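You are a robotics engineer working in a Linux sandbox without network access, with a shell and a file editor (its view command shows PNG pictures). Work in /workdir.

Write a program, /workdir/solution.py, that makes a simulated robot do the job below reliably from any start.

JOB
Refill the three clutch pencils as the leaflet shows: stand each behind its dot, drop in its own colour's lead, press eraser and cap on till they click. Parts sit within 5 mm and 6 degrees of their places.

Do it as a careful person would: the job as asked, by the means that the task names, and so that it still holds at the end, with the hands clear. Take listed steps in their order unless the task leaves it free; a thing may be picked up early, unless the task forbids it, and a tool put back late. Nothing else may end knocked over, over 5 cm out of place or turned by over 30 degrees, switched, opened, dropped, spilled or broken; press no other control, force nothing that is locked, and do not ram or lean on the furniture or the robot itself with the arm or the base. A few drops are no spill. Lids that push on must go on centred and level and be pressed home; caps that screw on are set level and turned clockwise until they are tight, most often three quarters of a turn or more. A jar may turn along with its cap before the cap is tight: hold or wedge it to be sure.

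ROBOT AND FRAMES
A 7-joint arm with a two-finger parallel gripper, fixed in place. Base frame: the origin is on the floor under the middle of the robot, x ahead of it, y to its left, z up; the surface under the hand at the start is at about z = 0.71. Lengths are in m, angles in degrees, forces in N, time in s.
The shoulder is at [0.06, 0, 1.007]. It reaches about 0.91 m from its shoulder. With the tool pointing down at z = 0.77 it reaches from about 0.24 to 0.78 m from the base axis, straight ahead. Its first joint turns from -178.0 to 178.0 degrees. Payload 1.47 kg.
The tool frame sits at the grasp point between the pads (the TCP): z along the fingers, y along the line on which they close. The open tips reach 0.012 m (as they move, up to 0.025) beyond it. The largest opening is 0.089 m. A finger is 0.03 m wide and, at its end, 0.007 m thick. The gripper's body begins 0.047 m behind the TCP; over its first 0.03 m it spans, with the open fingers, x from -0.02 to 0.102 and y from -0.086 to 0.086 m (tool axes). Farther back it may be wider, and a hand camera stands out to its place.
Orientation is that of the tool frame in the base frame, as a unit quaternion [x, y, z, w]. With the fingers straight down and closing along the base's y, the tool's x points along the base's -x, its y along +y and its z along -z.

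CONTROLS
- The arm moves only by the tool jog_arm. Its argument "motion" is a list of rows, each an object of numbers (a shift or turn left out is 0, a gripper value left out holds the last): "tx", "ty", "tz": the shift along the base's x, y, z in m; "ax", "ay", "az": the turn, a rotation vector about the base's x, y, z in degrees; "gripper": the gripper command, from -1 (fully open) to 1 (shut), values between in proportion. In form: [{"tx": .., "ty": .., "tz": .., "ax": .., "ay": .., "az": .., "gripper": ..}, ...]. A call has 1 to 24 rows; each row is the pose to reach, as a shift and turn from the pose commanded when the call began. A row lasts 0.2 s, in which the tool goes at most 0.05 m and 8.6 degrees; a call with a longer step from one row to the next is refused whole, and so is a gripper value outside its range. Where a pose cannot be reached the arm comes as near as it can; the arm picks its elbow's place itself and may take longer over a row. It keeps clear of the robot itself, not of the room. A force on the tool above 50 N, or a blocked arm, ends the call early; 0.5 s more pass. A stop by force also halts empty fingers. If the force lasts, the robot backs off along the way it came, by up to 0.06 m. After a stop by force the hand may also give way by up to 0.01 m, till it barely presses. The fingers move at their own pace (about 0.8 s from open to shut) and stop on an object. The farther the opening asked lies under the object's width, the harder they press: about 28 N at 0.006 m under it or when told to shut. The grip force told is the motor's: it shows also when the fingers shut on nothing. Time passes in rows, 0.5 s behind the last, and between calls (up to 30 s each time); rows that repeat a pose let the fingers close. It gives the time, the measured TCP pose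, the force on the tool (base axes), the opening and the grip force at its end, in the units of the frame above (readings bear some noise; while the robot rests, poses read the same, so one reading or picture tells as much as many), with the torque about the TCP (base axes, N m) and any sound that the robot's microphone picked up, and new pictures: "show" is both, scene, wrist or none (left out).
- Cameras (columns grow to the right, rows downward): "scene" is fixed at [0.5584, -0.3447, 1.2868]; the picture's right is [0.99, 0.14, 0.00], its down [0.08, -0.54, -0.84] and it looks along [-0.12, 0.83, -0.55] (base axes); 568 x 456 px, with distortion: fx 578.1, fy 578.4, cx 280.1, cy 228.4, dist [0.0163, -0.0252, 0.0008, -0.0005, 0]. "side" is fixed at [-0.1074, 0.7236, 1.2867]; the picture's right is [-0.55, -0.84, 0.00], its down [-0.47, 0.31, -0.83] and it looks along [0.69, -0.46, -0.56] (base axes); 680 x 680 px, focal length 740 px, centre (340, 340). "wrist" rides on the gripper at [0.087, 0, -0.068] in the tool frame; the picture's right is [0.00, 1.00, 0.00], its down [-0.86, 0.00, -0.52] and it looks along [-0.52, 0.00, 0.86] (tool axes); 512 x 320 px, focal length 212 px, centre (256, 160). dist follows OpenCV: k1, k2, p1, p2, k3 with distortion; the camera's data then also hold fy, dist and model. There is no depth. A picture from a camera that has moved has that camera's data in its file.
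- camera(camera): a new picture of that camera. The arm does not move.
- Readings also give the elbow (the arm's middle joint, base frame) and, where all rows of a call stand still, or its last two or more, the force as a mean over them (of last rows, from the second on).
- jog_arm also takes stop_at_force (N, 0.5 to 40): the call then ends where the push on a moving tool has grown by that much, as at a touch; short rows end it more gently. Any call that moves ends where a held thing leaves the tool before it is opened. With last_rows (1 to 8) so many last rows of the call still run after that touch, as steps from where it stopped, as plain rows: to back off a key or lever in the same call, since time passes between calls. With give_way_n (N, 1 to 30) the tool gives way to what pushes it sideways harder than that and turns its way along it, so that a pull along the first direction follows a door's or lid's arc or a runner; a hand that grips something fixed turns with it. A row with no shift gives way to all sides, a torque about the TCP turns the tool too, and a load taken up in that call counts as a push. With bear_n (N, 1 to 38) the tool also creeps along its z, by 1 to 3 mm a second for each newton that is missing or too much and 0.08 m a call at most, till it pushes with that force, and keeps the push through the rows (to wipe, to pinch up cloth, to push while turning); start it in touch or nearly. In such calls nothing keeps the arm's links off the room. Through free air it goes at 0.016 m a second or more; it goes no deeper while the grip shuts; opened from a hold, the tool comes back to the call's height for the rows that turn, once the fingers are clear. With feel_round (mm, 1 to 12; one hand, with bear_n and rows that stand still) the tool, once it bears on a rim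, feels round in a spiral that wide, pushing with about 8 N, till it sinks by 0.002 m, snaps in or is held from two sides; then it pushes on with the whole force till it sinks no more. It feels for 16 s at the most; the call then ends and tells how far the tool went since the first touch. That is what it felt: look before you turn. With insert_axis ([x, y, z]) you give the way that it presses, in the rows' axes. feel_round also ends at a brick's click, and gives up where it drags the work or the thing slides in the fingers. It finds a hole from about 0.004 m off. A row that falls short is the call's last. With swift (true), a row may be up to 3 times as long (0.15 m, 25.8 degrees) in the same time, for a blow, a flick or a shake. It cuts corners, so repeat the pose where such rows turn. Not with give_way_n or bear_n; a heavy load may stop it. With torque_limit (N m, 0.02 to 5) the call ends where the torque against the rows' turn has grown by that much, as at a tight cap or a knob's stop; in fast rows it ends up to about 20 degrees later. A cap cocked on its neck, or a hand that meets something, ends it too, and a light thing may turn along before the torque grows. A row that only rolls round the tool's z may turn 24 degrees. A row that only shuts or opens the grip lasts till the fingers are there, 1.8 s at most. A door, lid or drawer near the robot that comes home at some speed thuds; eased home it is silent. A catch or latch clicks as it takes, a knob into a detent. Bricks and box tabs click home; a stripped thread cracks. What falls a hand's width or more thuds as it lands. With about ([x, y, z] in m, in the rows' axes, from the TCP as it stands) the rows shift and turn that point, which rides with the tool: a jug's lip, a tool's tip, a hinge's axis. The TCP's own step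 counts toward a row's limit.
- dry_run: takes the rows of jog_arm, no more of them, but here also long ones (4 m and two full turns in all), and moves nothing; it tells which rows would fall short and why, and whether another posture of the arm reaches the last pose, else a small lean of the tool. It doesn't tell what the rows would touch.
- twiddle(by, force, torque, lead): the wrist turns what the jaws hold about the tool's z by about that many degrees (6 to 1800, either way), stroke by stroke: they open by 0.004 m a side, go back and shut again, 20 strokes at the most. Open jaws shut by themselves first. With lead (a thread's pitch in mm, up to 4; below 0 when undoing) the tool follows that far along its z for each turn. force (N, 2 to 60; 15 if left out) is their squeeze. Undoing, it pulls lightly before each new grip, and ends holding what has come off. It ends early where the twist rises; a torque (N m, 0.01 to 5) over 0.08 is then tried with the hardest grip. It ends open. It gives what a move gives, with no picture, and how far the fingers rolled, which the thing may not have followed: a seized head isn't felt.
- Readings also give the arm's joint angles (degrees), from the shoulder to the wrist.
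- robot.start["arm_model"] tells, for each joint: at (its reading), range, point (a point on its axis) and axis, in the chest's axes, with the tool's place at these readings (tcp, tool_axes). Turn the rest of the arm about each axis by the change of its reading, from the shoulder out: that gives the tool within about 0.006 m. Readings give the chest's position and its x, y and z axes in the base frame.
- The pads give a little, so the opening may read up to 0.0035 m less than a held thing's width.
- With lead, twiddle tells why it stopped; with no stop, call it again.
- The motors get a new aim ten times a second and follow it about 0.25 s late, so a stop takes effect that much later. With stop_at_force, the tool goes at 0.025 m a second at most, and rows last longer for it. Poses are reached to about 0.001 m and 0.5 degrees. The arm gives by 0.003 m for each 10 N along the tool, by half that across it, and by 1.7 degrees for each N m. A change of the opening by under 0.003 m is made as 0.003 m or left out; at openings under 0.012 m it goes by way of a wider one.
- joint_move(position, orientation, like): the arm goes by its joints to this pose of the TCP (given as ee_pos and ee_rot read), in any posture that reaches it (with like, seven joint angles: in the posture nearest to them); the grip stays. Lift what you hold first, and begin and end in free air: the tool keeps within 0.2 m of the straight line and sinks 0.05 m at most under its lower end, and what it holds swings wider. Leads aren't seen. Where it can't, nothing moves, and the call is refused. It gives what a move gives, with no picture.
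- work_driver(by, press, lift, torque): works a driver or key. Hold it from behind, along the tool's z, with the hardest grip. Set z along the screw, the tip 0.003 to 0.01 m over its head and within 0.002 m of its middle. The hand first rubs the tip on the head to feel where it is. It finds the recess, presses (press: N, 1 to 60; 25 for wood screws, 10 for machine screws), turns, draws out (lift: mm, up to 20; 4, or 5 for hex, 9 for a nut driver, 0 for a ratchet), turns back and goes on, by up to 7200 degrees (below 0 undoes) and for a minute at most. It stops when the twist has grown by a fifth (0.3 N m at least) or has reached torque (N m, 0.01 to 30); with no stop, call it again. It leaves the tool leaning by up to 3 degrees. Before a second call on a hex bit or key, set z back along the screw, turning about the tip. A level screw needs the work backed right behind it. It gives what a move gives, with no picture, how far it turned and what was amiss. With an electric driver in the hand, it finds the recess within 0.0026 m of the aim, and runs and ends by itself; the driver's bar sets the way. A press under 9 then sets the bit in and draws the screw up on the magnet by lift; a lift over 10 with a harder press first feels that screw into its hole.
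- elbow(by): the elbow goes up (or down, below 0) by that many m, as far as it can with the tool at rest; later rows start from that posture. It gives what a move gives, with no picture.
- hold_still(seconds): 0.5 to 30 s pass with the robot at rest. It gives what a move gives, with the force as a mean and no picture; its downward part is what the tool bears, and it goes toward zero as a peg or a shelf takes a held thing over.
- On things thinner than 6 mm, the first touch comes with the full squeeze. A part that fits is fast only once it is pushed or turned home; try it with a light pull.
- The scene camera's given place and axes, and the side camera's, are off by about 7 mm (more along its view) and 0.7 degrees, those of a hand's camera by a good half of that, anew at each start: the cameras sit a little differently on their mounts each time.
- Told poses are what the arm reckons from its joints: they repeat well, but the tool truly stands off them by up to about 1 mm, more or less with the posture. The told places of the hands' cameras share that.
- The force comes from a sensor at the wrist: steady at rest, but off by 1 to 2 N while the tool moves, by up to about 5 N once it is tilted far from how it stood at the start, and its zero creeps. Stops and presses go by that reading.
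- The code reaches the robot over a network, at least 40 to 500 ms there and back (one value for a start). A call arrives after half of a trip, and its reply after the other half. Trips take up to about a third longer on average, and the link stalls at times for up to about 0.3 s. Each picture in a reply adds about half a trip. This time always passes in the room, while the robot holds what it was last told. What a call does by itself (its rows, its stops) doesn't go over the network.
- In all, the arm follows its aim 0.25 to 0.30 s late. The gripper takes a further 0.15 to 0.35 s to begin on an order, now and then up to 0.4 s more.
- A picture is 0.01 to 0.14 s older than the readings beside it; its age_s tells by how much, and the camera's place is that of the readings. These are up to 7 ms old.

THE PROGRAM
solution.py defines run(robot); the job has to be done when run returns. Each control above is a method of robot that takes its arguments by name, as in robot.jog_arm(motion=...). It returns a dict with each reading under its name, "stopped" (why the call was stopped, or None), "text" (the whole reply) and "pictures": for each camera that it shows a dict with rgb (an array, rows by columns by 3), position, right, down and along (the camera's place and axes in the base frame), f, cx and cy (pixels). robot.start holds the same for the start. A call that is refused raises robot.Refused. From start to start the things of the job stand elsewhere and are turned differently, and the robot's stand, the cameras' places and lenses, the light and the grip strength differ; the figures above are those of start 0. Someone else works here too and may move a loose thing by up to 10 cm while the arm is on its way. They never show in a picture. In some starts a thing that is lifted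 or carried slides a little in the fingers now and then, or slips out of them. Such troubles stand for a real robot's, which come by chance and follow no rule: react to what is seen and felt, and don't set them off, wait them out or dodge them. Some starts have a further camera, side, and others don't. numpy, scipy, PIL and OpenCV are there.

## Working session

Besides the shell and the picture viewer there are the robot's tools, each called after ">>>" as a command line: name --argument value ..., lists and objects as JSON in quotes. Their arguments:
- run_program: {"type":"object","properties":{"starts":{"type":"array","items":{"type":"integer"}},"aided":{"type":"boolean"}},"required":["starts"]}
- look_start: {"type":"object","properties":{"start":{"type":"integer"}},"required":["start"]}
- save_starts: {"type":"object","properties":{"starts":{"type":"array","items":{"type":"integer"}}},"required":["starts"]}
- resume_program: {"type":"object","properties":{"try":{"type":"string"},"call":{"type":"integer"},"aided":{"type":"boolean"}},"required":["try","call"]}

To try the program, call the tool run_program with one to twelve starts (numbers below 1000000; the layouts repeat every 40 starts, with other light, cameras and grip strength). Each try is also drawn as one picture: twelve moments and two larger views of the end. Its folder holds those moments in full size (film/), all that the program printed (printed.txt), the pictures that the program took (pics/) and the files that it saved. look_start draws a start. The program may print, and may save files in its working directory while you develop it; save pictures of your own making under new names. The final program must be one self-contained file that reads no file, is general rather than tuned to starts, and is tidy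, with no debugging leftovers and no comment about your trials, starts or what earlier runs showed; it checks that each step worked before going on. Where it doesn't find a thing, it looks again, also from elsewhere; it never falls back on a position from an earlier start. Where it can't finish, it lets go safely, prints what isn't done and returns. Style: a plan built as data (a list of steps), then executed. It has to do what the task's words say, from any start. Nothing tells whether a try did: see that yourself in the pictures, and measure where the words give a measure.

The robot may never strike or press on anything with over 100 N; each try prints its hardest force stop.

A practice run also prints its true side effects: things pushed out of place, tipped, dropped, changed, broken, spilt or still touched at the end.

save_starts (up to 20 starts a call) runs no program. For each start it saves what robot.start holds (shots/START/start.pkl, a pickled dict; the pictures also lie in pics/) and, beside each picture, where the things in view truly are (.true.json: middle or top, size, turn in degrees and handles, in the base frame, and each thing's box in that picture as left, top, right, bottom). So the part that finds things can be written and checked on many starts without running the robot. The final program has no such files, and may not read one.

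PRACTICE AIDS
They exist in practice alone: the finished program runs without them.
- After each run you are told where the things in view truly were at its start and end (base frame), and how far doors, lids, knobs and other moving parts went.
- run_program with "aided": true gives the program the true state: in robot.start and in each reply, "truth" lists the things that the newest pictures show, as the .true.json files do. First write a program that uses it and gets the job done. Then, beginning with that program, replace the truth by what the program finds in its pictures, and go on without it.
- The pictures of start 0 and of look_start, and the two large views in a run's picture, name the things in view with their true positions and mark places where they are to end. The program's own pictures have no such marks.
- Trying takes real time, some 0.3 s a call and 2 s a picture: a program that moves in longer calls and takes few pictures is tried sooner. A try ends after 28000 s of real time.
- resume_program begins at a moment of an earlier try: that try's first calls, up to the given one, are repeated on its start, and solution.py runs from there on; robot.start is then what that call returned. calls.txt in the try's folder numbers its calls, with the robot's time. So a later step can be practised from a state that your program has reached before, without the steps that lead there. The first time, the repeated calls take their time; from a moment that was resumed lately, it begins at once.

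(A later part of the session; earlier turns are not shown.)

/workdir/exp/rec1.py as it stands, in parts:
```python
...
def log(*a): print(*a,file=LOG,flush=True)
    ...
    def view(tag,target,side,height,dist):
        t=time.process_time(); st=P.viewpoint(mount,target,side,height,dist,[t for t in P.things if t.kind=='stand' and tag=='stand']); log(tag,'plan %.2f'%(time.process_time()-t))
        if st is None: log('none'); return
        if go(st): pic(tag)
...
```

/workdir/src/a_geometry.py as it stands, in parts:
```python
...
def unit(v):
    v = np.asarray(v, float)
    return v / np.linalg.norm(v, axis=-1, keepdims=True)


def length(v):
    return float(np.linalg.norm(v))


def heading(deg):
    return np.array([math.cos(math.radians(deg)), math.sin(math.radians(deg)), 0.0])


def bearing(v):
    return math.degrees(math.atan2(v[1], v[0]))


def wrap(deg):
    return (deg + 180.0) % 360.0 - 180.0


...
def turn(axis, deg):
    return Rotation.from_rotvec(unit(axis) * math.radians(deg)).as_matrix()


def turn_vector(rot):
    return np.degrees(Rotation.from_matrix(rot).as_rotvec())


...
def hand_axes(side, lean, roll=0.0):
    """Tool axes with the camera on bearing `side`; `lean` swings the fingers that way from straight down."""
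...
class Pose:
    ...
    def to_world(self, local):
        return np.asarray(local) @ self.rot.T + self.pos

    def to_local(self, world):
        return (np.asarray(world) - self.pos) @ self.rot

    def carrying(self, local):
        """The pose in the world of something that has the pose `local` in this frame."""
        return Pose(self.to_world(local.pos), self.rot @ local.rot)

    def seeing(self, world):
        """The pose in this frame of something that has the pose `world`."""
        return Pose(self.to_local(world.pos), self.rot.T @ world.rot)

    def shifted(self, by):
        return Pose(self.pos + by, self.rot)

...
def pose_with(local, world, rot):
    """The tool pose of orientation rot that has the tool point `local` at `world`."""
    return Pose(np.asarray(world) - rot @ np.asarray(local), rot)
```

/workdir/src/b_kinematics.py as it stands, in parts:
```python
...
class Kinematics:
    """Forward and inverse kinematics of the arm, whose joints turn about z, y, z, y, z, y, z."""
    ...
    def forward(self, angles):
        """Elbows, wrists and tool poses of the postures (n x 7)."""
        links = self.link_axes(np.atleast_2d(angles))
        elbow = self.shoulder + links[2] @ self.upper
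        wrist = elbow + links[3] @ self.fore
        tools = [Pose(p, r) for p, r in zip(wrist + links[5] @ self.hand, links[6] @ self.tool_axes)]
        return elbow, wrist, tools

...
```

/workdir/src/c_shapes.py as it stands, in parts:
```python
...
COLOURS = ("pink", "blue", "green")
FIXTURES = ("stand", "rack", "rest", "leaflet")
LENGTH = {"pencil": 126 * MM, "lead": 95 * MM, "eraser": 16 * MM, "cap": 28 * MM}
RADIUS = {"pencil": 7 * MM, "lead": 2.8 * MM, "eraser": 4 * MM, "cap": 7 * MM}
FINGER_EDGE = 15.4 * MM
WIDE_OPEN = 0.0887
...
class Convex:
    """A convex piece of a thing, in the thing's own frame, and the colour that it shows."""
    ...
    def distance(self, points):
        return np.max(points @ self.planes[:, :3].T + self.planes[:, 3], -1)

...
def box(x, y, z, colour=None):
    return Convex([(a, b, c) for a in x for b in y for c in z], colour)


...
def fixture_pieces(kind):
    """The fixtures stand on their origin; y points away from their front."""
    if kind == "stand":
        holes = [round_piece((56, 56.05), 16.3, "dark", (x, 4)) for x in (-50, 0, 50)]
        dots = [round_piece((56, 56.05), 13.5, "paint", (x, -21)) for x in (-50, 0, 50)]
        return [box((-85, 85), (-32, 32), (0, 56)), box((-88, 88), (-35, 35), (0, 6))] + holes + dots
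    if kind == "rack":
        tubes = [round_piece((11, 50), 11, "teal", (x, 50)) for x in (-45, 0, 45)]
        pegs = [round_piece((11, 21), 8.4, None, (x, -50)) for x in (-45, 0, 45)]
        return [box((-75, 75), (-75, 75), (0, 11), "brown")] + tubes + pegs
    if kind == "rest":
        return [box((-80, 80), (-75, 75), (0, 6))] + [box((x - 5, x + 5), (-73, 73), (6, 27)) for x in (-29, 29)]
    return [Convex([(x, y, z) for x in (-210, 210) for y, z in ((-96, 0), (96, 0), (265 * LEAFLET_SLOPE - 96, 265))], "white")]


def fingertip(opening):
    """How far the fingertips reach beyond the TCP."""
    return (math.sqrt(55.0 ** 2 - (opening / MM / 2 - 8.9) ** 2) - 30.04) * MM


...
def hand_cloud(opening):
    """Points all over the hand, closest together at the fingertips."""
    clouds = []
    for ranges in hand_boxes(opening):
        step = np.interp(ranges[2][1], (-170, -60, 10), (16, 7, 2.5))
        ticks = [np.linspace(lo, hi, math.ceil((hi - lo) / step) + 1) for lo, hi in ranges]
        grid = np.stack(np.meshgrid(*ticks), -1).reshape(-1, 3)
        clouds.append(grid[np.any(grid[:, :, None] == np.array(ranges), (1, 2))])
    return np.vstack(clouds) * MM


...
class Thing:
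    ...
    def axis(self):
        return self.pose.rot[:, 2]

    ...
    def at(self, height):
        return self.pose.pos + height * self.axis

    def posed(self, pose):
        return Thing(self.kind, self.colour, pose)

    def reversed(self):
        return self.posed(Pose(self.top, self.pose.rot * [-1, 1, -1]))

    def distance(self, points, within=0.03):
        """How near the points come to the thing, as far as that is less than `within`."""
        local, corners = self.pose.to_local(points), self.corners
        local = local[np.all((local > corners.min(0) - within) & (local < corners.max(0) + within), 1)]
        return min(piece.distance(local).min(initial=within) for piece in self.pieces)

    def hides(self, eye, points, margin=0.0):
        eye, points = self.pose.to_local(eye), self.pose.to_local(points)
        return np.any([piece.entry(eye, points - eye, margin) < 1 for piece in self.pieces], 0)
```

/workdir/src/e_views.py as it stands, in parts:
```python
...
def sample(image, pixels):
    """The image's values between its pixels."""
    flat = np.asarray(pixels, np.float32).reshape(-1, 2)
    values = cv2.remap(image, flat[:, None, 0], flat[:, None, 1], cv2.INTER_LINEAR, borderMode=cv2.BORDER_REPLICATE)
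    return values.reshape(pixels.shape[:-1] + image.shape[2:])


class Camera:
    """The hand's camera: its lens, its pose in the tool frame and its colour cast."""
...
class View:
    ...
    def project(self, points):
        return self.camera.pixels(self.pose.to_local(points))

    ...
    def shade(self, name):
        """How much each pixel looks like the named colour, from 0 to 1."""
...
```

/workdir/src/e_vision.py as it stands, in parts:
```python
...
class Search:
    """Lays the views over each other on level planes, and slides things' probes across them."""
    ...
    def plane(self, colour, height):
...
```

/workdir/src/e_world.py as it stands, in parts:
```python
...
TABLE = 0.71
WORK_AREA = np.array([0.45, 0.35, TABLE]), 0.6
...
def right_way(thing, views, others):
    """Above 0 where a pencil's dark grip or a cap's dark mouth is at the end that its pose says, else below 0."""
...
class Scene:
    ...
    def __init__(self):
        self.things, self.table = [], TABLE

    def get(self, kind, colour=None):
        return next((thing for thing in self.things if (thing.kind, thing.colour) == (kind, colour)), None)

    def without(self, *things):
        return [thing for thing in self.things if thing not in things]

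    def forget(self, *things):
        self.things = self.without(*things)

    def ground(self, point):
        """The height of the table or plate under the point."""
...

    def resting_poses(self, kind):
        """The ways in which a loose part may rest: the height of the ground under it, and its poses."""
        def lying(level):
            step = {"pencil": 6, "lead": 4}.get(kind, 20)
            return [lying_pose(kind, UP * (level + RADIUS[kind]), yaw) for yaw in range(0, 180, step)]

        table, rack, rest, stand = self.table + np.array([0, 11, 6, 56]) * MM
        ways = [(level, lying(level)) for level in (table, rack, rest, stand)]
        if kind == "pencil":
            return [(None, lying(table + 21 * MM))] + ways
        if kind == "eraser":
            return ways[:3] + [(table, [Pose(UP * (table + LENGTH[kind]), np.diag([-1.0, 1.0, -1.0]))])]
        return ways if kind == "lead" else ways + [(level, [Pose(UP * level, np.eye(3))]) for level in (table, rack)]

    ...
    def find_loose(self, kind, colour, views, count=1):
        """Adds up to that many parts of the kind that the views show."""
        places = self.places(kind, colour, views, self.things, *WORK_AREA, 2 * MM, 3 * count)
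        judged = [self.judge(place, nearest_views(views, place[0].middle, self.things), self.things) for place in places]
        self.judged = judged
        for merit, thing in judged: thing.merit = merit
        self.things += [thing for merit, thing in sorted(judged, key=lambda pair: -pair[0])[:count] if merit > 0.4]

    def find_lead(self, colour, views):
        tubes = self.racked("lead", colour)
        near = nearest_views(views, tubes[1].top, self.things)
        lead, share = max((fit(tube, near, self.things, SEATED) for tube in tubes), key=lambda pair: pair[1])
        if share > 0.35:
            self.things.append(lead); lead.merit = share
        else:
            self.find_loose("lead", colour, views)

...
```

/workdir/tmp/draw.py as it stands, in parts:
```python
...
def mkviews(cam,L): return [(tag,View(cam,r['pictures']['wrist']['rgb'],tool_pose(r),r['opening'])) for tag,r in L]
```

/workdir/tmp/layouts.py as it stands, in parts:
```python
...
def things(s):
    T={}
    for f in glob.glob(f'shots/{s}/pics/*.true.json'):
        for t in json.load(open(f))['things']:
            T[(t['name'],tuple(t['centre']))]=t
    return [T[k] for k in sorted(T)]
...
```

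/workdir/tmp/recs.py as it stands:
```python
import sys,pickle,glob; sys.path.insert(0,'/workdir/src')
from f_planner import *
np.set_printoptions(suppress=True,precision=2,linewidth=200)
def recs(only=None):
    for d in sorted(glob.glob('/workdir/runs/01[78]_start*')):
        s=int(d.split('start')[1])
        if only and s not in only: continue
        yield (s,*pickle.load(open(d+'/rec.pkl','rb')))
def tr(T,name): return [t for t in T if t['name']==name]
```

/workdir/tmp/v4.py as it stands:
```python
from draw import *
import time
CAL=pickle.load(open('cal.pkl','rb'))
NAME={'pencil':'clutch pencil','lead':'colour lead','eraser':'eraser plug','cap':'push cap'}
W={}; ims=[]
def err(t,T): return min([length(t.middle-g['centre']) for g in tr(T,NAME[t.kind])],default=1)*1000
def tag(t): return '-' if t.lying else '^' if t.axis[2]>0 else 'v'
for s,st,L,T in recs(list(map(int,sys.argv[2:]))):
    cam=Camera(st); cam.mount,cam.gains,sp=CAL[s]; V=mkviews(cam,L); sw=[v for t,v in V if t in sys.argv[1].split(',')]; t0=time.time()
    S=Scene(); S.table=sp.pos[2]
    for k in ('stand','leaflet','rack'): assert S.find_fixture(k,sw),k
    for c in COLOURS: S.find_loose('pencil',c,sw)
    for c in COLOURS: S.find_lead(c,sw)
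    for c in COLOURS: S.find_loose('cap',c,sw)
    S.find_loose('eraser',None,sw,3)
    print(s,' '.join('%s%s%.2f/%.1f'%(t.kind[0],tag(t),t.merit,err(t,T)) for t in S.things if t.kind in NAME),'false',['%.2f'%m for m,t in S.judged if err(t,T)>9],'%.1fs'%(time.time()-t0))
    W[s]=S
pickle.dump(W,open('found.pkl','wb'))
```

```bash
cd /workdir; python3 - <<'E'
p='src/c_shapes.py'; s=open(p).read()
s=s.replace('FIXTURES = ("stand", "rack", "rest", "leaflet")','FIXTURES = ("stand", "rack", "rest", "leaflet", "backdrop")')
s=s.replace('''    return [Convex([(x, y, z) for x in (-210, 210)''','''    if kind == "backdrop":
        return [box((-900, 900), (40, 200), (0, 700))]
    return [Convex([(x, y, z) for x in (-210, 210)''')
s=s.replace('''    def reversed(self):''','''    def lowest(self):
        return self.pose.to_world(self.corners)[:, 2].min()

    def reversed(self):''')
s=s.replace("step = np.interp(ranges[2][1], (-170, -60, 10), (16, 7, 2.5))","step = np.interp(ranges[2][1], (-170, -60, 10, 20), (16, 7, 3, 2))")
open(p,'w').write(s)

p='src/e_world.py'; s=open(p).read()
s=s.replace('''        self.things, self.table = [], TABLE
''','''        self.things, self.table = [], TABLE
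        self.dots, self.fitted = [], []
''')
s=s.replace('''    def without(self, *things):''','''    def loose(self, kind, colour):
        return [thing for thing in self.without(*self.fitted) if (thing.kind, thing.colour) == (kind, colour)]

    def without(self, *things):''')
s=s.replace('''    def resting_poses(self, kind):''','''    def on_stand(self, hole, y):
        return self.get("stand").pose.to_world(np.array([50 * (hole - 1), y, 56]) * MM)

    def read_dots(self, views):
        """Sets the colour of the dot in front of each hole; tells whether all three are plain to see."""
        dots = np.array([self.on_stand(hole, -21) for hole in range(3)])
        seen = {colour: np.median([sample(view.shade(colour), view.project(dots)) for view in views], 0) for colour in COLOURS}
        self.dots = max(permutations(COLOURS), key=lambda order: sum(seen[c][hole] for hole, c in enumerate(order)))
        return all(seen[colour][hole] > 0.3 for hole, colour in enumerate(self.dots))

    def add_rest(self):
        """The rest is under the pencils that lie well above the table."""
        pencils = [thing for thing in self.things if thing.kind == "pencil" and thing.middle[2] > self.table + 0.02]
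        if pencils:
            nose = -unit(sum(pencil.axis * np.sign(pencil.axis @ pencils[0].axis) for pencil in pencils))
            middle = np.mean([pencil.at(66 * MM) for pencil in pencils], 0)
            self.things.append(Thing("rest", None, Pose(np.r_[middle[:2], self.table], turn(UP, bearing(nose)))))

    def clearings(self, views):
        """Points of bare table among the fixtures, each with the bare width round it."""
        search = Search(views, self.things, *WORK_AREA, 4 * MM)
        bare = cv2.medianBlur((search.plane("wood", self.table) > 0.35).astype(np.uint8), 3)
        width = cv2.distanceTransform(bare, cv2.DIST_L2, 5) * search.cell
        feet = np.vstack([thing.pose.to_world(thing.corners) for thing in self.things if thing.kind in FIXTURES])
        among = ConvexHull(feet[:, :2]).equations
        cells = np.array(list(product(range(0, search.count, 4), repeat=2)))
        points = search.corner + cells[:, ::-1] * search.cell
        return [(np.r_[point, self.table], width[i, j]) for point, (i, j) in zip(points, cells)
                if width[i, j] > 0.03 and np.all(among @ np.r_[point, 1] < 0)]

    def resting_poses(self, kind):''')
s=s.replace('''        self.judged = judged
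        for merit, thing in judged: thing.merit = merit
''','''        log("  loose", kind, colour, [("%.2f" % m, (t.middle * 1000).round(), t.axis.round(1)) for m, t in judged if m > 0.3])  # dev
''')
s=s.replace("self.things.append(lead); lead.merit = share","self.things.append(lead)")
s=s.replace("        thing.merit = merit\n",'''        log("  examine", thing, merit, thing.middle * 1000, "yaw %.0f z %.2f" % (bearing(thing.axis), thing.axis[2]), "rw", right_way(thing, views, others))  # dev
''')
open(p,'w').write(s)
E
cat > src/f_planner.py <<'E'
from e_world import *


# --------------------------------------------------------------------------- planning

BERTH = {"leaflet": 12 * MM, "backdrop": 12 * MM, "stand": 1.5 * MM, "rack": 0.3 * MM, "rest": 1.5 * MM,
         "pencil": 2 * MM, "lead": 3 * MM, "eraser": 0.5 * MM, "cap": 0.5 * MM}
# How much of each part may stay free below the fingertips, in mm, the best first.
FREE_END = {"pencil": (57, 52, 64, 75), "lead": (58, 50, 68), "eraser": (8.5,), "cap": (11.5, 8.5)}
# The leans of the hand for taking a lying and a standing part, and what each costs.
LYING_LEANS = {45: 0.0, 37: 0.2, 55: 0.4, 30: 0.5, 25: 1.0, 65: 1.2, -30: 1.6, -25: 1.8, -37: 2.0}
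STANDING_LEANS = {15: 0.0, 0: 0.3, 30: 0.5, -15: 1.0, 45: 1.2}
FAILED = math.inf, None


def cheapest(options, judge):
    """The lowest cost and the best result of judge(option) -> (extra cost, result) over (cost, option) pairs."""
    lowest, best = FAILED
    for cost, option in sorted(options, key=lambda pair: pair[0]):
        if cost + 0.6 >= lowest:
            break
        extra, result = judge(option)
        if cost + extra < lowest:
            lowest, best = cost + extra, result
    return lowest, best


def upright_lean(held):
    """The lean of the hand at which the part in it stands upright."""
    return math.degrees(math.atan2(held.axis[0], -held.axis[2]))


def fitting_holds(part, ground):
    """Costs and poses of the hand that take a part so that it can be set in, lower end first."""
    tip = fingertip(2 * RADIUS[part.kind])
    for rank, free in enumerate(np.array(FREE_END[part.kind]) * MM):
        if part.lying:
            depth = min(part.middle[2] - ground - 0.3 * MM, 12 * MM)
            for lean, cost in LYING_LEANS.items():
                way, slope = np.sign(lean), math.radians(abs(lean))
                edge = way * (depth / math.sin(slope) - FINGER_EDGE)
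                height = max(free, (6.8 + 2.2 / math.tan(slope)) * MM)
                yield cost + rank / 2, pose_with((edge, 0, tip), part.at(height), hand_axes(bearing(-way * part.axis), lean))
        elif part.axis[2] > 0:
            for side, (lean, cost), edge in product(range(0, 360, 15), STANDING_LEANS.items(), (0, -10, 10)):
                yield (cost + rank / 2 + abs(edge) / 40,
                       pose_with((edge * MM, 0, tip), part.at(free), hand_axes(side, lean)))


def spare_holds(part, ground):
    """Costs and poses of the hand that take a part anyhow, to lay it down elsewhere."""
    small = LENGTH[part.kind] < 0.04
    if part.lying:
        twists = {0: 0.0, 90: 0.3, 20: 1.0, 160: 1.0, 70: 1.0, 110: 1.0} if small else {0: 0.0}
        sides = [(bearing(part.axis) + twist + flip, cost) for twist, cost in twists.items() for flip in (0, 180)]
    else:
        sides = [(side, 0.0) for side in range(0, 360, 15)]
    for (side, cost), lean, edge in product(sides, (0, 15, -15, 30), (0, -7, 7, -12, 12) if part.lying else (-11,)):
        rot = hand_axes(side, lean)
        crosswise = abs(rot[:, 1] @ part.axis) < 0.7
        point = part.at(12 * MM) if part.kind == "eraser" and crosswise else part.middle
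        lift = (FINGER_EDGE + np.sign(lean) * edge * MM) * math.sin(math.radians(abs(lean))) + 0.3 * MM
        level = max(ground + lift, point[2] - (12 * MM if part.lying else 4 * MM))
        if level < point[2] - 1.5 * MM or not part.lying:
            tip = fingertip(2 * RADIUS[part.kind] if crosswise else LENGTH[part.kind])
            yield cost + abs(lean) / 50 + abs(edge) / 20, pose_with((edge * MM, 0, tip), np.r_[point[:2], level], rot)


@dataclass
class Station:
    """A pose to work in, with the fingers' opening; the hand comes down to it from a pose above everything."""
    pose: Pose
    opening: float
    above: Pose
    posture: np.ndarray


class Planner:
    """Finds poses and ways that keep the hand off the things of the scene."""

    def __init__(self, start, scene):
        self.kinematics, self.scene, self.shunned = Kinematics(start), scene, []

    def outward(self, point):
        return bearing(point - self.kinematics.shoulder)

    def obstacles(self):
        leaflet = self.scene.get("leaflet")
        return self.scene.things + ([Thing("backdrop", None, leaflet.pose)] if leaflet else [])

    @staticmethod
    def cloud(opening, held=None):
        hand = hand_cloud(round(opening, 3))
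        return hand if held is None else np.vstack([hand, held.pose.to_world(held.corners)])

    def room(self, pose, cloud, ignore=()):
        """The free space between the hand and the things, less the berth that each is given."""
        points = pose.to_world(cloud)
        low = points[points[:, 2] < self.scene.table + 0.17]
        return min([thing.distance(points if thing.kind in ("leaflet", "backdrop") else low) - BERTH[thing.kind]
                    for thing in self.obstacles() if thing not in ignore], default=0.03)

    def forearm_room(self, posture):
        elbow, wrist, _ = self.kinematics.forward(posture)
        line = np.linspace(elbow[0], wrist[0], 8)
        return min([line[:, 2].min() - self.scene.table - 0.08] +
                   [thing.distance(line, 0.2) - 0.075 for thing in self.obstacles()])

    def above(self, pose, cloud):
        """The pose raised till the hand and its load are over all that stands on the table, but for the leaflet."""
        lowest = pose.to_world(cloud)[:, 2].min()
        return pose.shifted(UP * max(0.0, self.scene.table + 0.175 - lowest))

    def station(self, pose, opening, held=None, ignore=(), room=0.0, floor=0.0):
        """The cost of working in the pose, and its station."""
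        if any(length(pose.pos - p.pos) < 0.04 and length(turn_vector(pose.rot @ p.rot.T)) < 20 for p in self.shunned):
            return FAILED
        hand = self.cloud(opening)
        if pose.to_world(hand)[:, 2].min() < self.scene.table + floor - 0.3 * MM:
            return FAILED
        posture, strain = self.kinematics.posture(pose)
        if posture is None or strain > 6:
            return FAILED
        free = self.room(pose, hand, ignore) - room
        if free < 0 or self.forearm_room(posture) < 0:
            return FAILED
        above = self.above(pose, self.cloud(opening, held))
        high_posture, high_strain = self.kinematics.posture(above, posture)
        if high_posture is None or np.abs(high_posture - posture).max() > 70:
            return FAILED
        return max(strain, high_strain) + max(0.0, 1 - free / (5 * MM)), Station(pose, opening, above, high_posture)

    def routes(self, start, goal, cloud):
        """Clear ways by the joints, as lists of postures; the later ones draw the arm back and up."""
        back = np.array([0, -1.0, 0, 0, 0, 0, 0])
        ways = [[goal]] + [[(start + goal) / 2 + by * back, goal] for by in (10, 25)]
        for way in ways + [[start + by * back, goal + by * back, goal] for by in (12, 25, 40)]:
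            legs = zip([start] + way, way)
            path = np.vstack([np.linspace(a, b, int(np.abs(b - a).max() / 8) + 2)[1:] for a, b in legs])[:-1]
            poses = self.kinematics.forward(path)[2] if len(path) else []
            if all(p.to_world(cloud)[:, 2].min() > self.scene.table + 0.12 and self.room(p, cloud) > 8 * MM for p in poses):
                yield way

    def viewpoint(self, mount, target, side, height, distance, floor):
        """A station from which the camera sees the target, about from that bearing, elevation and distance."""
        grips = [hand_axes(s, lean) for s in range(0, 360, 20) for lean in (-30, -15, 0, 15, 30, 45, 60, 75)]
        cameras = np.array(grips) @ mount.rot
        options = []
        for aside, higher in product((0, -20, 20, -45, 45, -80, 80, 180), (0, 15, -15, 30)):
            elevation = math.radians(np.clip(height + higher, 25, 90))
            out = heading(side + aside) * math.cos(elevation) + UP * math.sin(elevation)
            x, y, z = (-out @ cameras).T
            off = (abs(aside) * math.cos(math.radians(height)) + abs(higher)) / 12.0
            for i in np.flatnonzero((np.abs(x) < 0.5 * z) & (y > -0.5 * z) & (y < 0.15 * z)):
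                options += [(off + 3 * (x[i] ** 2 + (y[i] + 0.1) ** 2) + 6 * math.log(far),
                             (target + out * distance * far, grips[i])) for far in (1, 1.2, 1.5, 2, 2.6)]
        others = [thing for thing in self.scene.things if thing.distance(target[None]) > 3 * MM]

        def judge(option):
            eye, rot = option
            cost, station = self.station(pose_with(mount.pos, eye, rot), WIDE_OPEN, room=14 * MM, floor=floor)
            if station and any(thing.hides(eye, target[None], 2 * MM)[0] for thing in others):
                cost += 6
            return cost, station

        return cheapest(options, judge)[1]

    def setting(self, held, seat, ignore=()):
        """The cost and the station for holding the part upright with its lower end at the seat."""
        lean, opening = upright_lean(held), 2 * RADIUS[held.kind] + 12 * MM
        options = [(0.0, pose_with(held.pose.pos, seat, hand_axes(side, lean))) for side in range(0, 360, 15)]
        return cheapest(options, lambda pose: self.station(pose, opening, held, ignore, floor=15 * MM))

    def grasp(self, part, pose):
        """The cost and the station for taking the part in that pose, with the fingers as wide as there is room."""
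        spread = pose.to_local(part.pose.to_world(part.corners))[:, 1]
        options = [(cost, 2 * np.abs(spread).max() + spare * MM) for spare, cost in ((14, 0.0), (8, 0.5), (4.5, 1.5))]
        return cheapest(options, lambda opening: self.station(pose, opening, part.posed(pose.seeing(part.pose)), [part]))

    def fitting_grasp(self, part, seat, ignore=()):
        """The best station for taking the part so that it can then be set in at the seat."""
        settings = {}

        def judge(pose):
            cost, station = self.grasp(part, pose)
            if station:
                held = part.posed(pose.seeing(part.pose))
                key = round(upright_lean(held) / 5), *np.round(held.pose.pos / (4 * MM))
                if key not in settings:
                    settings[key] = self.setting(held, seat, ignore)[0]
                cost += settings[key]
            return cost, station

        return cheapest(fitting_holds(part, self.scene.ground(part.middle)), judge)[1]

    def spare_grasp(self, part):
        return cheapest(spare_holds(part, self.scene.ground(part.middle)), lambda pose: self.grasp(part, pose))[1]

    def parking(self, held, opening, clearings):
        """A station for laying the part down on bare table, its lower end pointing away from the robot."""
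        needed = LENGTH[held.kind] / 2 + 0.06
        spots = []
        for spot, width in clearings:
            width = min([width] + [thing.distance(spot[None] + UP * 4 * MM, 0.2) for thing in self.scene.things])
            spots.append((max(0.0, needed - width) / 0.015 + abs(length(spot - self.kinematics.shoulder) - 0.6) / 0.08, spot))
        level = wrap(upright_lean(held) - 90 * np.sign(upright_lean(held)))
        cloud, options = self.cloud(opening, held), []
        for lean in (level, 0, 15, -15, 30, 45, 55, 65, -30):
            pose = Pose(np.zeros(3), hand_axes(0, lean))
            part, lowest = held.posed(pose.carrying(held.pose)), pose.to_world(cloud)[:, 2].min()
            if abs(part.axis[2]) < 0.6:
                awkward = (part.lowest() - lowest) / MM + 4 * abs(part.axis[2])
                for (cost, spot), aside in product(sorted(spots, key=lambda pair: pair[0])[:30], (0, 25, -25, 55, -55, 90, -90, 180)):
                    spin = turn(UP, self.outward(spot) + aside - bearing(-part.axis))
                    options.append((cost + awkward + abs(aside) / 40,
                                    Pose(spot - spin @ np.r_[part.middle[:2], lowest], spin @ pose.rot)))
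        return cheapest(options, lambda pose: self.station(pose, opening + 8 * MM, held, room=8 * MM, floor=-2 * MM))[1]
E
cat > tmp/p1.py <<'E'
from draw import *
import time
CAL=pickle.load(open('cal.pkl','rb')); W=pickle.load(open('found.pkl','rb'))
for s,st,L,T in recs(list(W)):
    S=W[s]; S.fitted=[]; cam=Camera(st); cam.mount,cam.gains,sp=CAL[s]; V=mkviews(cam,L)
    ok=S.read_dots([v for t,v in V if t=='stand']); S.add_rest(); P=Planner(st,S)
    C=S.clearings([v for t,v in V if t in('sweep','rack')])
    print(s,ok,S.dots,len(C),'%.3f'%max(w for p,w in C))
    for kind in ('pencil','lead','eraser','cap'):
        out=[]
        for i,h in enumerate((1,0,2)):
            c=S.dots[h]; part=S.loose(kind,None if kind=='eraser' else c)[0]; t0=time.time()
            pen=S.get('pencil',c); seat=S.on_stand(h,4)-UP*.044 if kind=='pencil' else pen.top-UP*{'lead':.04,'eraser':.006,'cap':.014}[kind]
            g=P.fitting_grasp(part,seat,[] if kind=='pencil' else [pen]); txt=''
            if g is None:
                g=P.spare_grasp(part); txt='SPARE'
                if g:
                    held=part.posed(g.pose.seeing(part.pose)); S.forget(part); k=P.parking(held,g.opening-.008,C)
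                    if k:
                        part=held.posed(k.pose.carrying(held.pose)); S.things.append(part); g=P.fitting_grasp(part,seat,[] if kind=='pencil' else [pen])
                    else: txt+=' NOPARK'; g=None
            if g is None: out.append(txt+' NONE'); S.forget(part); continue
            held=part.posed(g.pose.seeing(part.pose)); S.forget(part); cost,k=P.setting(held,seat,[] if kind=='pencil' else [pen])
            out.append('%s%s lean %.0f op %.0f set %.1f %.1fs'%(txt,'-' if part.lying else '^',upright_lean(held),g.opening*1000,cost,time.time()-t0))
            t=part.posed(Pose(seat if kind!='lead' else pen.at(.012),np.eye(3))); S.things.append(t); S.fitted.append(t)
        print('  ',kind,' | '.join(out))
E
cd tmp; python3 v4.py sweep,rack > /dev/null 2>&1; sed -i 's/t.merit/0/; s/S.judged/[]/' v4.py; python3 v4.py sweep,rack >/dev/null; python3 p1.py
```

```text
41 True ('pink', 'blue', 'green') 190 0.083
   pencil - lean -55 op 29 set 0.5 0.4s | - lean -55 op 29 set 0.5 0.6s | - lean -53 op 29 set 0.6 1.0s
   lead ^ lean 15 op 20 set 0.2 0.1s | ^ lean 15 op 20 set 0.4 0.1s | ^ lean 15 op 20 set 0.1 0.1s
   eraser ^ lean -0 op 22 set 0.0 1.6s | SPARE NONE | SPARE NONE
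   cap SPARE NONE | ^ lean 15 op 28 set 0.4 0.1s | ^ lean 13 op 28 set 0.1 0.2s
43 True ('pink', 'blue', 'green') 152 0.085
   pencil - lean -54 op 29 set 0.5 0.4s | - lean -54 op 29 set 0.5 0.6s | - lean -55 op 29 set 0.6 0.7s
   lead ^ lean 15 op 21 set 0.2 0.1s | ^ lean 15 op 20 set 0.4 0.1s | ^ lean 15 op 20 set 0.0 0.1s
   eraser SPARE- lean -60 op 22 set 0.1 1.1s | ^ lean 1 op 22 set 0.6 1.6s | ^ lean -1 op 22 set 0.0 1.5s
   cap ^ lean 15 op 29 set 0.4 0.1s | ^ lean 14 op 29 set 0.4 0.1s | SPARE- lean -65 op 28 set 0.1 1.1s
40 True ('pink', 'blue', 'green') 142 0.085
   pencil - lean -62 op 29 set 0.1 0.1s | - lean -46 op 29 set 0.7 0.3s | - lean -55 op 29 set 0.6 0.8s
   lead ^ lean 15 op 20 set 0.0 0.1s | ^ lean 14 op 20 set 0.0 0.1s | ^ lean 14 op 20 set 0.0 0.1s
   eraser SPARE NONE | ^ lean -0 op 22 set 0.0 1.2s | SPARE NONE
   cap - lean -60 op 28 set 0.1 0.2s | ^ lean 14 op 28 set 0.0 0.0s | SPARE NONE
42 True ('pink', 'blue', 'green') 192 0.074
   pencil SPARE- lean 81 op 29 set 0.3 1.7s | - lean -61 op 29 set 0.3 0.3s | - lean -53 op 29 set 0.6 0.5s
   lead ^ lean 15 op 20 set 0.0 0.1s | ^ lean 15 op 20 set 0.0 0.1s | ^ lean 15 op 20 set 0.0 0.1s
   eraser SPARE- lean -60 op 22 set 0.1 2.1s | - lean 60 op 22 set 0.5 0.1s | SPARE- lean -60 op 22 set 0.4 1.8s
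   cap ^ lean 15 op 29 set 0.0 0.1s | SPARE- lean -59 op 28 set 0.1 0.7s | ^ lean 16 op 28 set 0.0 0.0s
44 True ('pink', 'blue', 'green') 211 0.090
   pencil - lean -55 op 29 set 0.5 0.3s | - lean -54 op 29 set 0.5 0.3s | - lean -61 op 29 set 0.0 0.4s
   lead ^ lean 15 op 20 set 0.3 0.1s | ^ lean 15 op 20 set 0.5 0.2s | ^ lean 15 op 20 set 0.5 0.1s
   eraser ^ lean -0 op 22 set 0.6 3.5s | SPARE- lean -66 op 22 set 0.4 0.8s | SPARE NONE
   cap ^ lean 15 op 28 set 0.4 0.2s | ^ lean 16 op 28 set 0.4 0.2s | - lean -35 op 28 set 0.0 0.5s
46 True ('pink', 'blue', 'green') 171 0.076
   pencil - lean -61 op 29 set 0.1 0.2s | - lean -46 op 29 set 0.8 0.3s | - lean -54 op 29 set 0.6 0.4s
   lead ^ lean 15 op 20 set 0.0 0.0s | ^ lean 15 op 20 set 0.0 0.2s | ^ lean 15 op 20 set 0.0 0.1s
   eraser - lean -45 op 22 set 0.1 0.0s | SPARE- lean -64 op 22 set 0.1 0.7s | SPARE- lean -60 op 22 set 0.4 0.5s
   cap SPARE- lean -60 op 28 set 0.6 1.3s | ^ lean 15 op 29 set 0.0 0.0s | ^ lean 16 op 28 set 0.0 0.0s
47 True ('pink', 'blue', 'green') 193 0.077
   pencil - lean -56 op 29 set 0.5 0.4s | - lean -55 op 29 set 0.5 0.4s | - lean -62 op 29 set 0.1 0.5s
   lead ^ lean 15 op 20 set 0.3 0.1s | ^ lean 15 op 20 set 0.5 0.2s | ^ lean 15 op 20 set 0.1 0.1s
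   eraser SPARE- lean -65 op 22 set 0.5 1.5s | - lean 65 op 12 set 0.4 0.2s | SPARE NONE
   cap ^ lean 16 op 28 set 0.5 0.1s | ^ lean 15 op 28 set 0.3 0.1s | ^ lean 15 op 28 set 0.1 0.0s
49 True ('pink', 'blue', 'green') 125 0.076
   pencil - lean -47 op 29 set 0.8 0.3s | - lean -46 op 29 set 0.8 0.4s | - lean -55 op 29 set 0.6 0.4s
   lead ^ lean 15 op 20 set 0.0 0.1s | ^ lean 15 op 20 set 0.0 0.1s | ^ lean 15 op 20 set 0.0 0.1s
   eraser SPARE- lean -60 op 22 set 0.4 1.9s | - lean -60 op 22 set 0.3 0.1s | SPARE NONE
   cap ^ lean 15 op 28 set 0.0 0.1s | ^ lean 15 op 28 set 0.0 0.1s | SPARE- lean -62 op 28 set 0.1 1.0s
51 True ('pink', 'blue', 'green') 221 0.098
   pencil - lean -56 op 29 set 0.5 0.3s | - lean -63 op 29 set 0.1 0.5s | - lean -53 op 29 set 0.4 0.4s
   lead ^ lean 14 op 20 set 0.3 0.1s | ^ lean 15 op 20 set 0.4 0.2s | ^ lean 15 op 20 set 0.5 0.1s
   eraser - lean 60 op 22 set 0.6 0.3s | - lean 60 op 22 set 0.6 0.4s | SPARE NONE
   cap ^ lean 17 op 28 set 0.5 0.4s | ^ lean 16 op 28 set 0.5 0.2s | ^ lean 15 op 28 set 0.3 0.2s
52 True ('pink', 'blue', 'green') 128 0.067
   pencil - lean -55 op 29 set 0.5 0.4s | - lean -55 op 29 set 0.5 0.6s | - lean -53 op 29 set 0.5 0.5s
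   lead ^ lean 15 op 20 set 0.1 0.1s | ^ lean 15 op 20 set 0.4 0.2s | ^ lean 15 op 20 set 0.1 0.1s
   eraser - lean -60 op 22 set 0.5 0.5s | SPARE NONE | SPARE NONE
   cap - lean -45 op 28 set 0.1 0.6s | ^ lean 15 op 28 set 0.1 0.1s | ^ lean 14 op 29 set 0.3 0.4s
53 True ('pink', 'blue', 'green') 107 0.078
   pencil - lean -55 op 29 set 0.5 0.1s | - lean -55 op 29 set 0.6 0.6s | - lean -54 op 29 set 0.5 0.8s
   lead ^ lean 15 op 20 set 0.0 0.1s | ^ lean 15 op 20 set 0.0 0.1s | ^ lean 15 op 20 set 0.0 0.1s
   eraser - lean 52 op 22 set 0.4 0.6s | - lean -45 op 22 set 0.0 0.0s | SPARE- lean -65 op 22 set 0.3 1.8s
   cap ^ lean 14 op 28 set 0.0 0.1s | ^ lean 15 op 28 set 0.0 0.0s | SPARE- lean -66 op 28 set 0.4 1.2s
55 True ('pink', 'blue', 'green') 243 0.092
   pencil SPARE- lean 81 op 29 set 0.3 1.3s | - lean -62 op 29 set 0.1 0.2s | - lean -61 op 29 set 0.1 0.5s
   lead ^ lean 15 op 20 set 0.0 0.1s | ^ lean 15 op 20 set 0.0 0.2s | ^ lean 15 op 20 set 0.0 0.1s
   eraser SPARE- lean -65 op 22 set 0.1 1.1s | SPARE NONE | - lean -45 op 22 set 0.6 0.0s
   cap - lean -34 op 28 set 0.0 0.3s | ^ lean 15 op 28 set 0.0 0.0s | ^ lean 15 op 28 set 0.0 0.0s
59 True ('pink', 'blue', 'green') 179 0.076
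   pencil - lean -55 op 29 set 0.5 0.3s | - lean -55 op 29 set 0.5 0.4s | - lean -54 op 29 set 0.5 0.7s
   lead ^ lean 15 op 20 set 0.0 0.0s | ^ lean 15 op 20 set 0.2 0.1s | ^ lean 15 op 20 set 0.0 0.1s
   eraser SPARE- lean -65 op 22 set 0.1 1.7s | SPARE- lean -65 op 22 set 0.1 1.5s | SPARE NONE
   cap ^ lean 16 op 28 set 0.0 0.0s | SPARE NONE | ^ lean 15 op 29 set 0.0 0.1s
73 True ('pink', 'blue', 'green') 70 0.052
   pencil SPARE- lean 82 op 29 set 0.4 1.6s | - lean 67 op 29 set 0.7 0.5s | - lean -61 op 29 set 0.2 0.1s
   lead ^ lean 15 op 20 set 0.0 0.1s | ^ lean 15 op 20 set 0.0 0.1s | ^ lean 15 op 20 set 0.0 0.1s
   eraser SPARE- lean -60 op 22 set 0.1 2.7s | SPARE NONE | SPARE- lean -60 op 22 set 0.1 0.7s
   cap ^ lean 15 op 28 set 0.0 0.0s | ^ lean 15 op 28 set 0.0 0.0s | ^ lean 16 op 28 set 0.0 0.0s
```

```bash
cd /workdir; python3 - <<'E'
p='src/f_planner.py'; s=open(p).read()
s=s.replace("awkward = (part.lowest() - lowest) / MM + 4 * abs(part.axis[2])","awkward = (part.middle[2] - lowest - RADIUS[part.kind]) / (1.5 * MM) + 2 * abs(part.axis[2])")
open(p,'w').write(s)
p='src/c_shapes.py'; s=open(p).read()
s=s.replace('''    def lowest(self):
        return self.pose.to_world(self.corners)[:, 2].min()

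''','')
open(p,'w').write(s)
E
cat > tmp/p2.py <<'E'
from draw import *
import time,collections
W=pickle.load(open('found.pkl','rb'))
def why(P,pose,opening,part):
    hand=P.cloud(opening)
    if pose.to_world(hand)[:,2].min()<P.scene.table-.0003: return 'table'
    q,st=P.kinematics.posture(pose)
    if q is None: return 'reach'
    if st>6: return 'strain'
    pts=pose.to_world(hand)
    for t in P.obstacles():
        if t is not part and t.distance(pts)-BERTH[t.kind]<0: return t.kind+('@tip' if t.distance(pts[hand[:,2]>-.02])-BERTH[t.kind]<0 else '')
    if P.forearm_room(q)<0: return 'forearm'
    return 'ok' if P.station(pose,opening,None,[part])[1] else 'above'
ims=[]
for s,st,L,T in recs(list(map(int,sys.argv[1:]))):
    S=W[s]; S.fitted=[]; S.add_rest(); P=Planner(st,S)
    for part in S.things:
        if part.kind in ('pencil','eraser','cap') and part.lying:
            g=S.ground(part.middle); r=[]
            for H in (fitting_holds,spare_holds):
                r.append(dict(collections.Counter(why(P,p,2*np.abs(p.to_local(part.pose.to_world(part.corners))[:,1]).max()+.0045,part) for c,p in H(part,g))))
            loc=S.get('rack').pose.seeing(part.pose)
            if 'ok' not in r[0]: print(s,part,'r %.2f nose %.0f'%(length((part.middle-P.kinematics.shoulder)[:2]),wrap(bearing(-part.axis)-P.outward(part.middle))),'rack',(part.posed(loc).middle*1000).round(),'%.0f'%bearing(loc.rot[:,2]),*r)
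E
cd tmp; python3 p2.py 41 40 42 44 47 49 52 55 59 73
```

```text
41 the blue cap r 0.46 nose -138 rack [  8. -38.  17.] 107 {'leaflet': 6, 'rack@tip': 12} {'rack@tip': 52, 'ok': 71, 'cap@tip': 17, 'lead': 10, 'above': 6}
41 the eraser r 0.59 nose -144 rack [81. 63.  3.] 99 {'reach': 5, 'leaflet': 4} {'rack@tip': 109, 'leaflet': 9, 'lead': 2}
41 the eraser r 0.51 nose -175 rack [-81.  46.   3.] 83 {'strain': 1, 'leaflet': 5, 'reach': 2, 'rack@tip': 1} {'leaflet': 21, 'rack@tip': 89, 'lead': 2, 'stand': 6, 'stand@tip': 2}
40 the blue cap r 0.58 nose 112 rack [ 11. -63.  17.] -11 {'rack@tip': 16, 'reach': 2} {'rack@tip': 89, 'ok': 18, 'lead': 7, 'cap@tip': 29, 'strain': 1}
40 the green cap r 0.55 nose -86 rack [-60. -56.  17.] 157 {'stand': 11, 'rack@tip': 7} {'rack@tip': 58, 'ok': 57, 'lead': 4, 'above': 1}
40 the eraser r 0.67 nose -83 rack [-71.  80.   3.] 167 {'leaflet@tip': 9} {'leaflet': 30, 'leaflet@tip': 42, 'rack@tip': 32, 'reach': 16}
40 the eraser r 0.66 nose -144 rack [-130.   84.    3.] 110 {'reach': 9} {'leaflet': 39, 'leaflet@tip': 27, 'lead': 2, 'ok': 45, 'reach': 5, 'stand': 2}
42 the blue pencil r 0.64 nose -124 rack [-425.    2.   27.] 162 {'reach': 30, 'above': 4, 'rest@tip': 2} {'ok': 12, 'rest@tip': 24, 'reach': 4}
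42 the pink cap r 0.65 nose -151 rack [ 60. -34.  17.] 92 {'reach': 18} {'rack@tip': 80, 'reach': 5, 'ok': 50, 'lead': 2, 'strain': 1, 'above': 6}
42 the eraser r 0.69 nose -17 rack [-83.  56.   3.] -121 {'rack@tip': 9} {'rack@tip': 81, 'reach': 11, 'stand': 2, 'lead': 2}
42 the eraser r 0.71 nose 27 rack [83. 20.  3.] -90 {'rack@tip': 9} {'rack@tip': 90, 'reach': 26, 'lead': 3, 'above': 1}
44 the green cap r 0.44 nose 43 rack [-52. -64.  17.] -72 {'rack@tip': 18} {'rack@tip': 76, 'ok': 67, 'above': 8, 'lead': 5}
44 the eraser r 0.64 nose -151 rack [88. 96.  3.] 89 {'reach': 9} {'ok': 54, 'lead': 47, 'rack@tip': 12, 'reach': 4, 'above': 3}
44 the eraser r 0.59 nose 16 rack [ 2. 84.  4.] -98 {'rack@tip': 9} {'rack@tip': 113, 'leaflet': 6, 'reach': 1}
47 the eraser r 0.51 nose -107 rack [ 64. -91.   3.] 128 {'rack@tip': 8, 'leaflet': 1} {'rack@tip': 104, 'ok': 16}
47 the eraser r 0.63 nose -89 rack [-21.  84.   3.] 161 {'leaflet': 7, 'leaflet@tip': 2} {'rack@tip': 84, 'leaflet': 28, 'lead': 4, 'reach': 3, 'ok': 1}
49 the eraser r 0.68 nose 43 rack [83. -4.  3.] -75 {'rack@tip': 9} {'rack@tip': 96, 'reach': 22, 'ok': 2}
49 the eraser r 0.74 nose -147 rack [81. 61.  3.] 98 {'reach': 9} {'reach': 95, 'rack@tip': 25}
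52 the blue cap r 0.43 nose -72 rack [ 19. -52.  17.] 176 {'rack@tip': 18} {'rack@tip': 88, 'ok': 28, 'cap@tip': 4}
52 the eraser r 0.44 nose -162 rack [-81. -18.   3.] 101 {'stand': 4, 'rack@tip': 4, 'reach': 1} {'rack@tip': 117, 'stand': 3}
52 the eraser r 0.56 nose 10 rack [10. 84.  3.] -95 {'rack@tip': 8, 'reach': 1} {'rack@tip': 93, 'lead': 1, 'leaflet': 26}
55 the blue pencil r 0.65 nose -122 rack [-474.   14.   27.] 164 {'reach': 32, 'above': 4} {'ok': 12, 'rest@tip': 23, 'reach': 5}
55 the blue cap r 0.62 nose -2 rack [ 14. -70.  18.] -122 {'rack@tip': 16, 'reach': 2} {'rack@tip': 83, 'reach': 6, 'cap@tip': 48, 'ok': 17, 'lead': 2}
55 the eraser r 0.72 nose 115 rack [108.  -1.   3.] -8 {'reach': 9} {'reach': 54, 'above': 26, 'lead': 4, 'ok': 12}
55 the eraser r 0.74 nose 108 rack [-15.  80.   4.] -3 {'reach': 9} {'reach': 97, 'rack@tip': 23}
59 the pink cap r 0.52 nose 113 rack [ 33. -38.  17.] -2 {'rack@tip': 18} {'rack@tip': 84, 'lead': 16, 'cap@tip': 30, 'ok': 14}
59 the eraser r 0.52 nose 8 rack [ 84. -61.   3.] -113 {'rack@tip': 7, 'reach': 2} {'rack@tip': 116, 'ok': 4}
59 the eraser r 0.48 nose -67 rack [ 20. -80.   3.] 177 {'rack@tip': 9} {'rack@tip': 118, 'ok': 2}
59 the eraser r 0.64 nose -61 rack [58. 80.  3.] -174 {'rack@tip': 8, 'stand': 1} {'rack@tip': 106, 'reach': 4, 'leaflet': 10}
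73 the blue pencil r 0.67 nose -121 rack [-362.   41.   27.] 164 {'reach': 36} {'ok': 10, 'rest@tip': 23, 'above': 2, 'reach': 5}
73 the eraser r 0.63 nose -12 rack [ 86. -43.   3.] -128 {'rack@tip': 9} {'rack@tip': 115, 'reach': 3, 'ok': 2}
73 the eraser r 0.73 nose -124 rack [24. 87.  3.] 129 {'reach': 9} {'reach': 72, 'leaflet': 3, 'leaflet@tip': 38, 'rack@tip': 7}
73 the eraser r 0.67 nose -63 rack [-42.  49.  14.] -165 {'rack@tip': 5, 'stand': 4} {'rack@tip': 44, 'lead': 31, 'reach': 4, 'leaflet': 5}
```

```bash
cd /workdir; cat > tmp/p3.py <<'E'
import sys; sys.path.insert(0,'/workdir/tmp')
from recs import *
from layouts import things
s,st,L,T=next(recs([41]))
K=Kinematics(st); print(st['arm_model']['range'],K.upper,K.fore,K.hand)
sh=K.shoulder*[1,1,0]
for lean in (0,10,15,20,30,45):
  out=[]
  for z in (.71,.76,.885):
    for r in np.arange(.9,.5,-.005):
        q,c=K.posture(pose_with((0,0,.0247),sh+heading(20)*r+UP*z,hand_axes(20,lean)))
        if q is not None: out.append('%.3f q4 %.0f c %.1f'%(r,q[3],c)); break
  print(lean,out)
W=pickle.load(open('tmp/found.pkl','rb'))
d=[]
for s,st,L,T in recs():
    for t in W[s].things:
        if t.kind=='eraser' and t.lying:
            g=min(tr(T,'eraser plug'),key=lambda g:length(t.middle-g['centre'])); d.append((round(wrap(bearing(t.axis)-g['yaw'])),g['tilt']))
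print(d)
for s in range(40):
    T=things(s); R=[t for t in T if t['name']=='refill rack']
    for g in T:
        if g['name']=='eraser plug' and length((np.array(g['centre'])-sh)[:2])>.68:
            c=np.array(g['centre']); P=Pose(np.array(R[0]['centre']),turn(UP,R[0]['yaw']))
            print(s,'r %.3f'%length((c-sh)[:2]),(P.to_local(c)[:2]*1000).round(),'tilt',g['tilt'],'yaw-rack %.0f'%wrap(g['yaw']-R[0]['yaw']),'outward in rack %.0f'%wrap(bearing(c-sh)-R[0]['yaw']))
E
python3 tmp/p3.py
```

```text
[[-175.0, 175.0], [-116.0, 118.0], [-175.0, 175.0], [-3.0, 181.0], [-175.0, 175.0], [-95.0, 178.0], [-175.0, 175.0]] [0.05 0.   0.29] [-0.08  0.    0.34] [-0.08 -0.    0.25]
0 ['0.720 q4 36 c 1.0', '0.720 q4 36 c 0.8', '0.705 q4 33 c 1.4']
10 ['0.765 q4 36 c 1.0', '0.770 q4 29 c 2.2', '0.755 q4 32 c 1.4']
15 ['0.790 q4 26 c 3.3', '0.790 q4 33 c 1.4', '0.780 q4 30 c 1.8']
20 ['0.805 q4 37 c 1.1', '0.810 q4 34 c 1.3', '0.800 q4 36 c 0.9']
30 ['0.840 q4 33 c 2.0', '0.845 q4 35 c 1.3', '0.845 q4 29 c 1.9']
45 ['0.870 q4 37 c 2.0', '0.885 q4 27 c 3.7', '0.890 q4 36 c 0.8']
[(86, 92), (-82, 92), (-3, 92), (82, 92), (86, 92), (-83, 92), (0, 92), (-89, 92), (81, 92), (-3, 92), (84, 92), (81, 92), (3, 92), (-91, 92), (-95, 92), (90, 92), (0, 92), (-81, 92), (84, 92), (79, 92), (-85, 92), (-1, 92), (-84, 92), (-1, 92), (-82, 92), (86, 92), (1, 92), (87, 92), (83, 92), (78, 92), (-1, 92), (-82, 92), (-90, 92), (92, 92), (-5, 92), (-78, 92), (-12, 92)]Traceback (most recent call last):
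  File "/workdir/tmp/p3.py", line 25, in <module>
    c=np.array(g['centre']); P=Pose(np.array(R[0]['centre']),turn(UP,R[0]['yaw']))
                                             ~^^^
IndexError: list index out of range
```

```bash
cd /workdir; sed -i "s/    for g in T:/    for g in T if R else []:/" tmp/p3.py; python3 tmp/p3.py | tail -n +9; python3 - <<'E'
import sys; sys.path.insert(0,'/workdir/tmp')
from layouts import things
import os; os.chdir('/workdir')
print([s for s in range(40) if not [t for t in things(s) if t['name']=='refill rack']])
print([(s,len([t for t in things(s) if t['name']=='eraser plug'])) for s in range(40) if len([t for t in things(s) if t['name']=='eraser plug'])!=3])
E
```

```text
5 r 0.726 [-13.  83.] tilt 92 yaw-rack 72 outward in rack 72
6 r 0.684 [ 94. -43.] tilt 92 yaw-rack 82 outward in rack 57
6 r 0.817 [ 92. 110.] tilt 92 yaw-rack 126 outward in rack 63
16 r 0.705 [-44.  83.] tilt 92 yaw-rack -18 outward in rack 65
26 r 0.708 [ 13. 121.] tilt 92 yaw-rack -25 outward in rack 74
27 r 0.710 [45. -0.] tilt 0 yaw-rack 0 outward in rack 53
29 r 0.723 [-3. 83.] tilt 90 yaw-rack -139 outward in rack 62
34 r 0.686 [ 83. -31.] tilt 92 yaw-rack 32 outward in rack 57
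[0, 2, 3, 8, 9, 10, 14, 15, 17, 18, 19, 20, 21, 24, 30, 31, 33, 36, 37, 38, 39]
[]
```

```bash
cd /workdir; cat > tmp/p4.py <<'E'
import sys; sys.path.insert(0,'/workdir/tmp')
from recs import *
from layouts import things
sh=np.array([.06,0,0])
n=0;near=0
for s in range(40):
    T=things(s); Ls=np.array([t['centre'] for t in T if t['name']=='colour lead'])
    if len(Ls)<3: print(s,'leads',len(Ls)); continue
    Ls=Ls[np.argsort(Ls[:,0]-Ls[:,1])]; yaw=bearing(Ls[2]-Ls[0]); P=Pose(Ls[1]-heading(yaw+90)*.05,turn(UP,yaw))
    for g in T:
        if g['name']=='eraser plug':
            c=np.array(g['centre']); loc=P.to_local(c)[:2]*1000; n+=1; near+=75<np.abs(loc).max()<88
            if length((c-sh)[:2])>.69: print(s,'r %.3f'%length((c-sh)[:2]),loc.round(),'tilt',g['tilt'],'yaw-rack %.0f'%wrap(g['yaw']-yaw),'outward in rack %.0f'%wrap(bearing(c-sh)-yaw))
print(n,near)
E
python3 tmp/p4.py
```

```text
2 r 0.711 [82. 20.] tilt 92 yaw-rack -1 outward in rack 63
5 r 0.726 [-13.  83.] tilt 92 yaw-rack 72 outward in rack 72
6 r 0.817 [ 91. 112.] tilt 92 yaw-rack 126 outward in rack 64
9 r 0.738 [81. 58.] tilt 92 yaw-rack 14 outward in rack 64
15 r 0.739 [-16.  80.] tilt 92 yaw-rack -81 outward in rack 69
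15 r 0.724 [107.  -1.] tilt 92 yaw-rack -91 outward in rack 57
16 r 0.705 [-44.  84.] tilt 92 yaw-rack -18 outward in rack 65
18 r 0.722 [ 27. 100.] tilt 92 yaw-rack -54 outward in rack 62
18 r 0.739 [143.  45.] tilt 92 yaw-rack -157 outward in rack 52
20 r 0.697 [-81.  81.] tilt 92 yaw-rack -113 outward in rack 81
20 r 0.743 [83. 85.] tilt 92 yaw-rack -136 outward in rack 69
21 r 0.724 [54. 81.] tilt 92 yaw-rack 96 outward in rack 61
26 r 0.708 [ 13. 121.] tilt 92 yaw-rack -25 outward in rack 74
27 r 0.710 [44. -1.] tilt 0 yaw-rack -0 outward in rack 53
29 r 0.723 [-3. 84.] tilt 90 yaw-rack -139 outward in rack 62
33 r 0.725 [25. 86.] tilt 92 yaw-rack -153 outward in rack 73
33 r 0.737 [75. 81.] tilt 180 yaw-rack 21 outward in rack 69
36 r 0.697 [-10. 101.] tilt 92 yaw-rack -5 outward in rack 71
120 45
```

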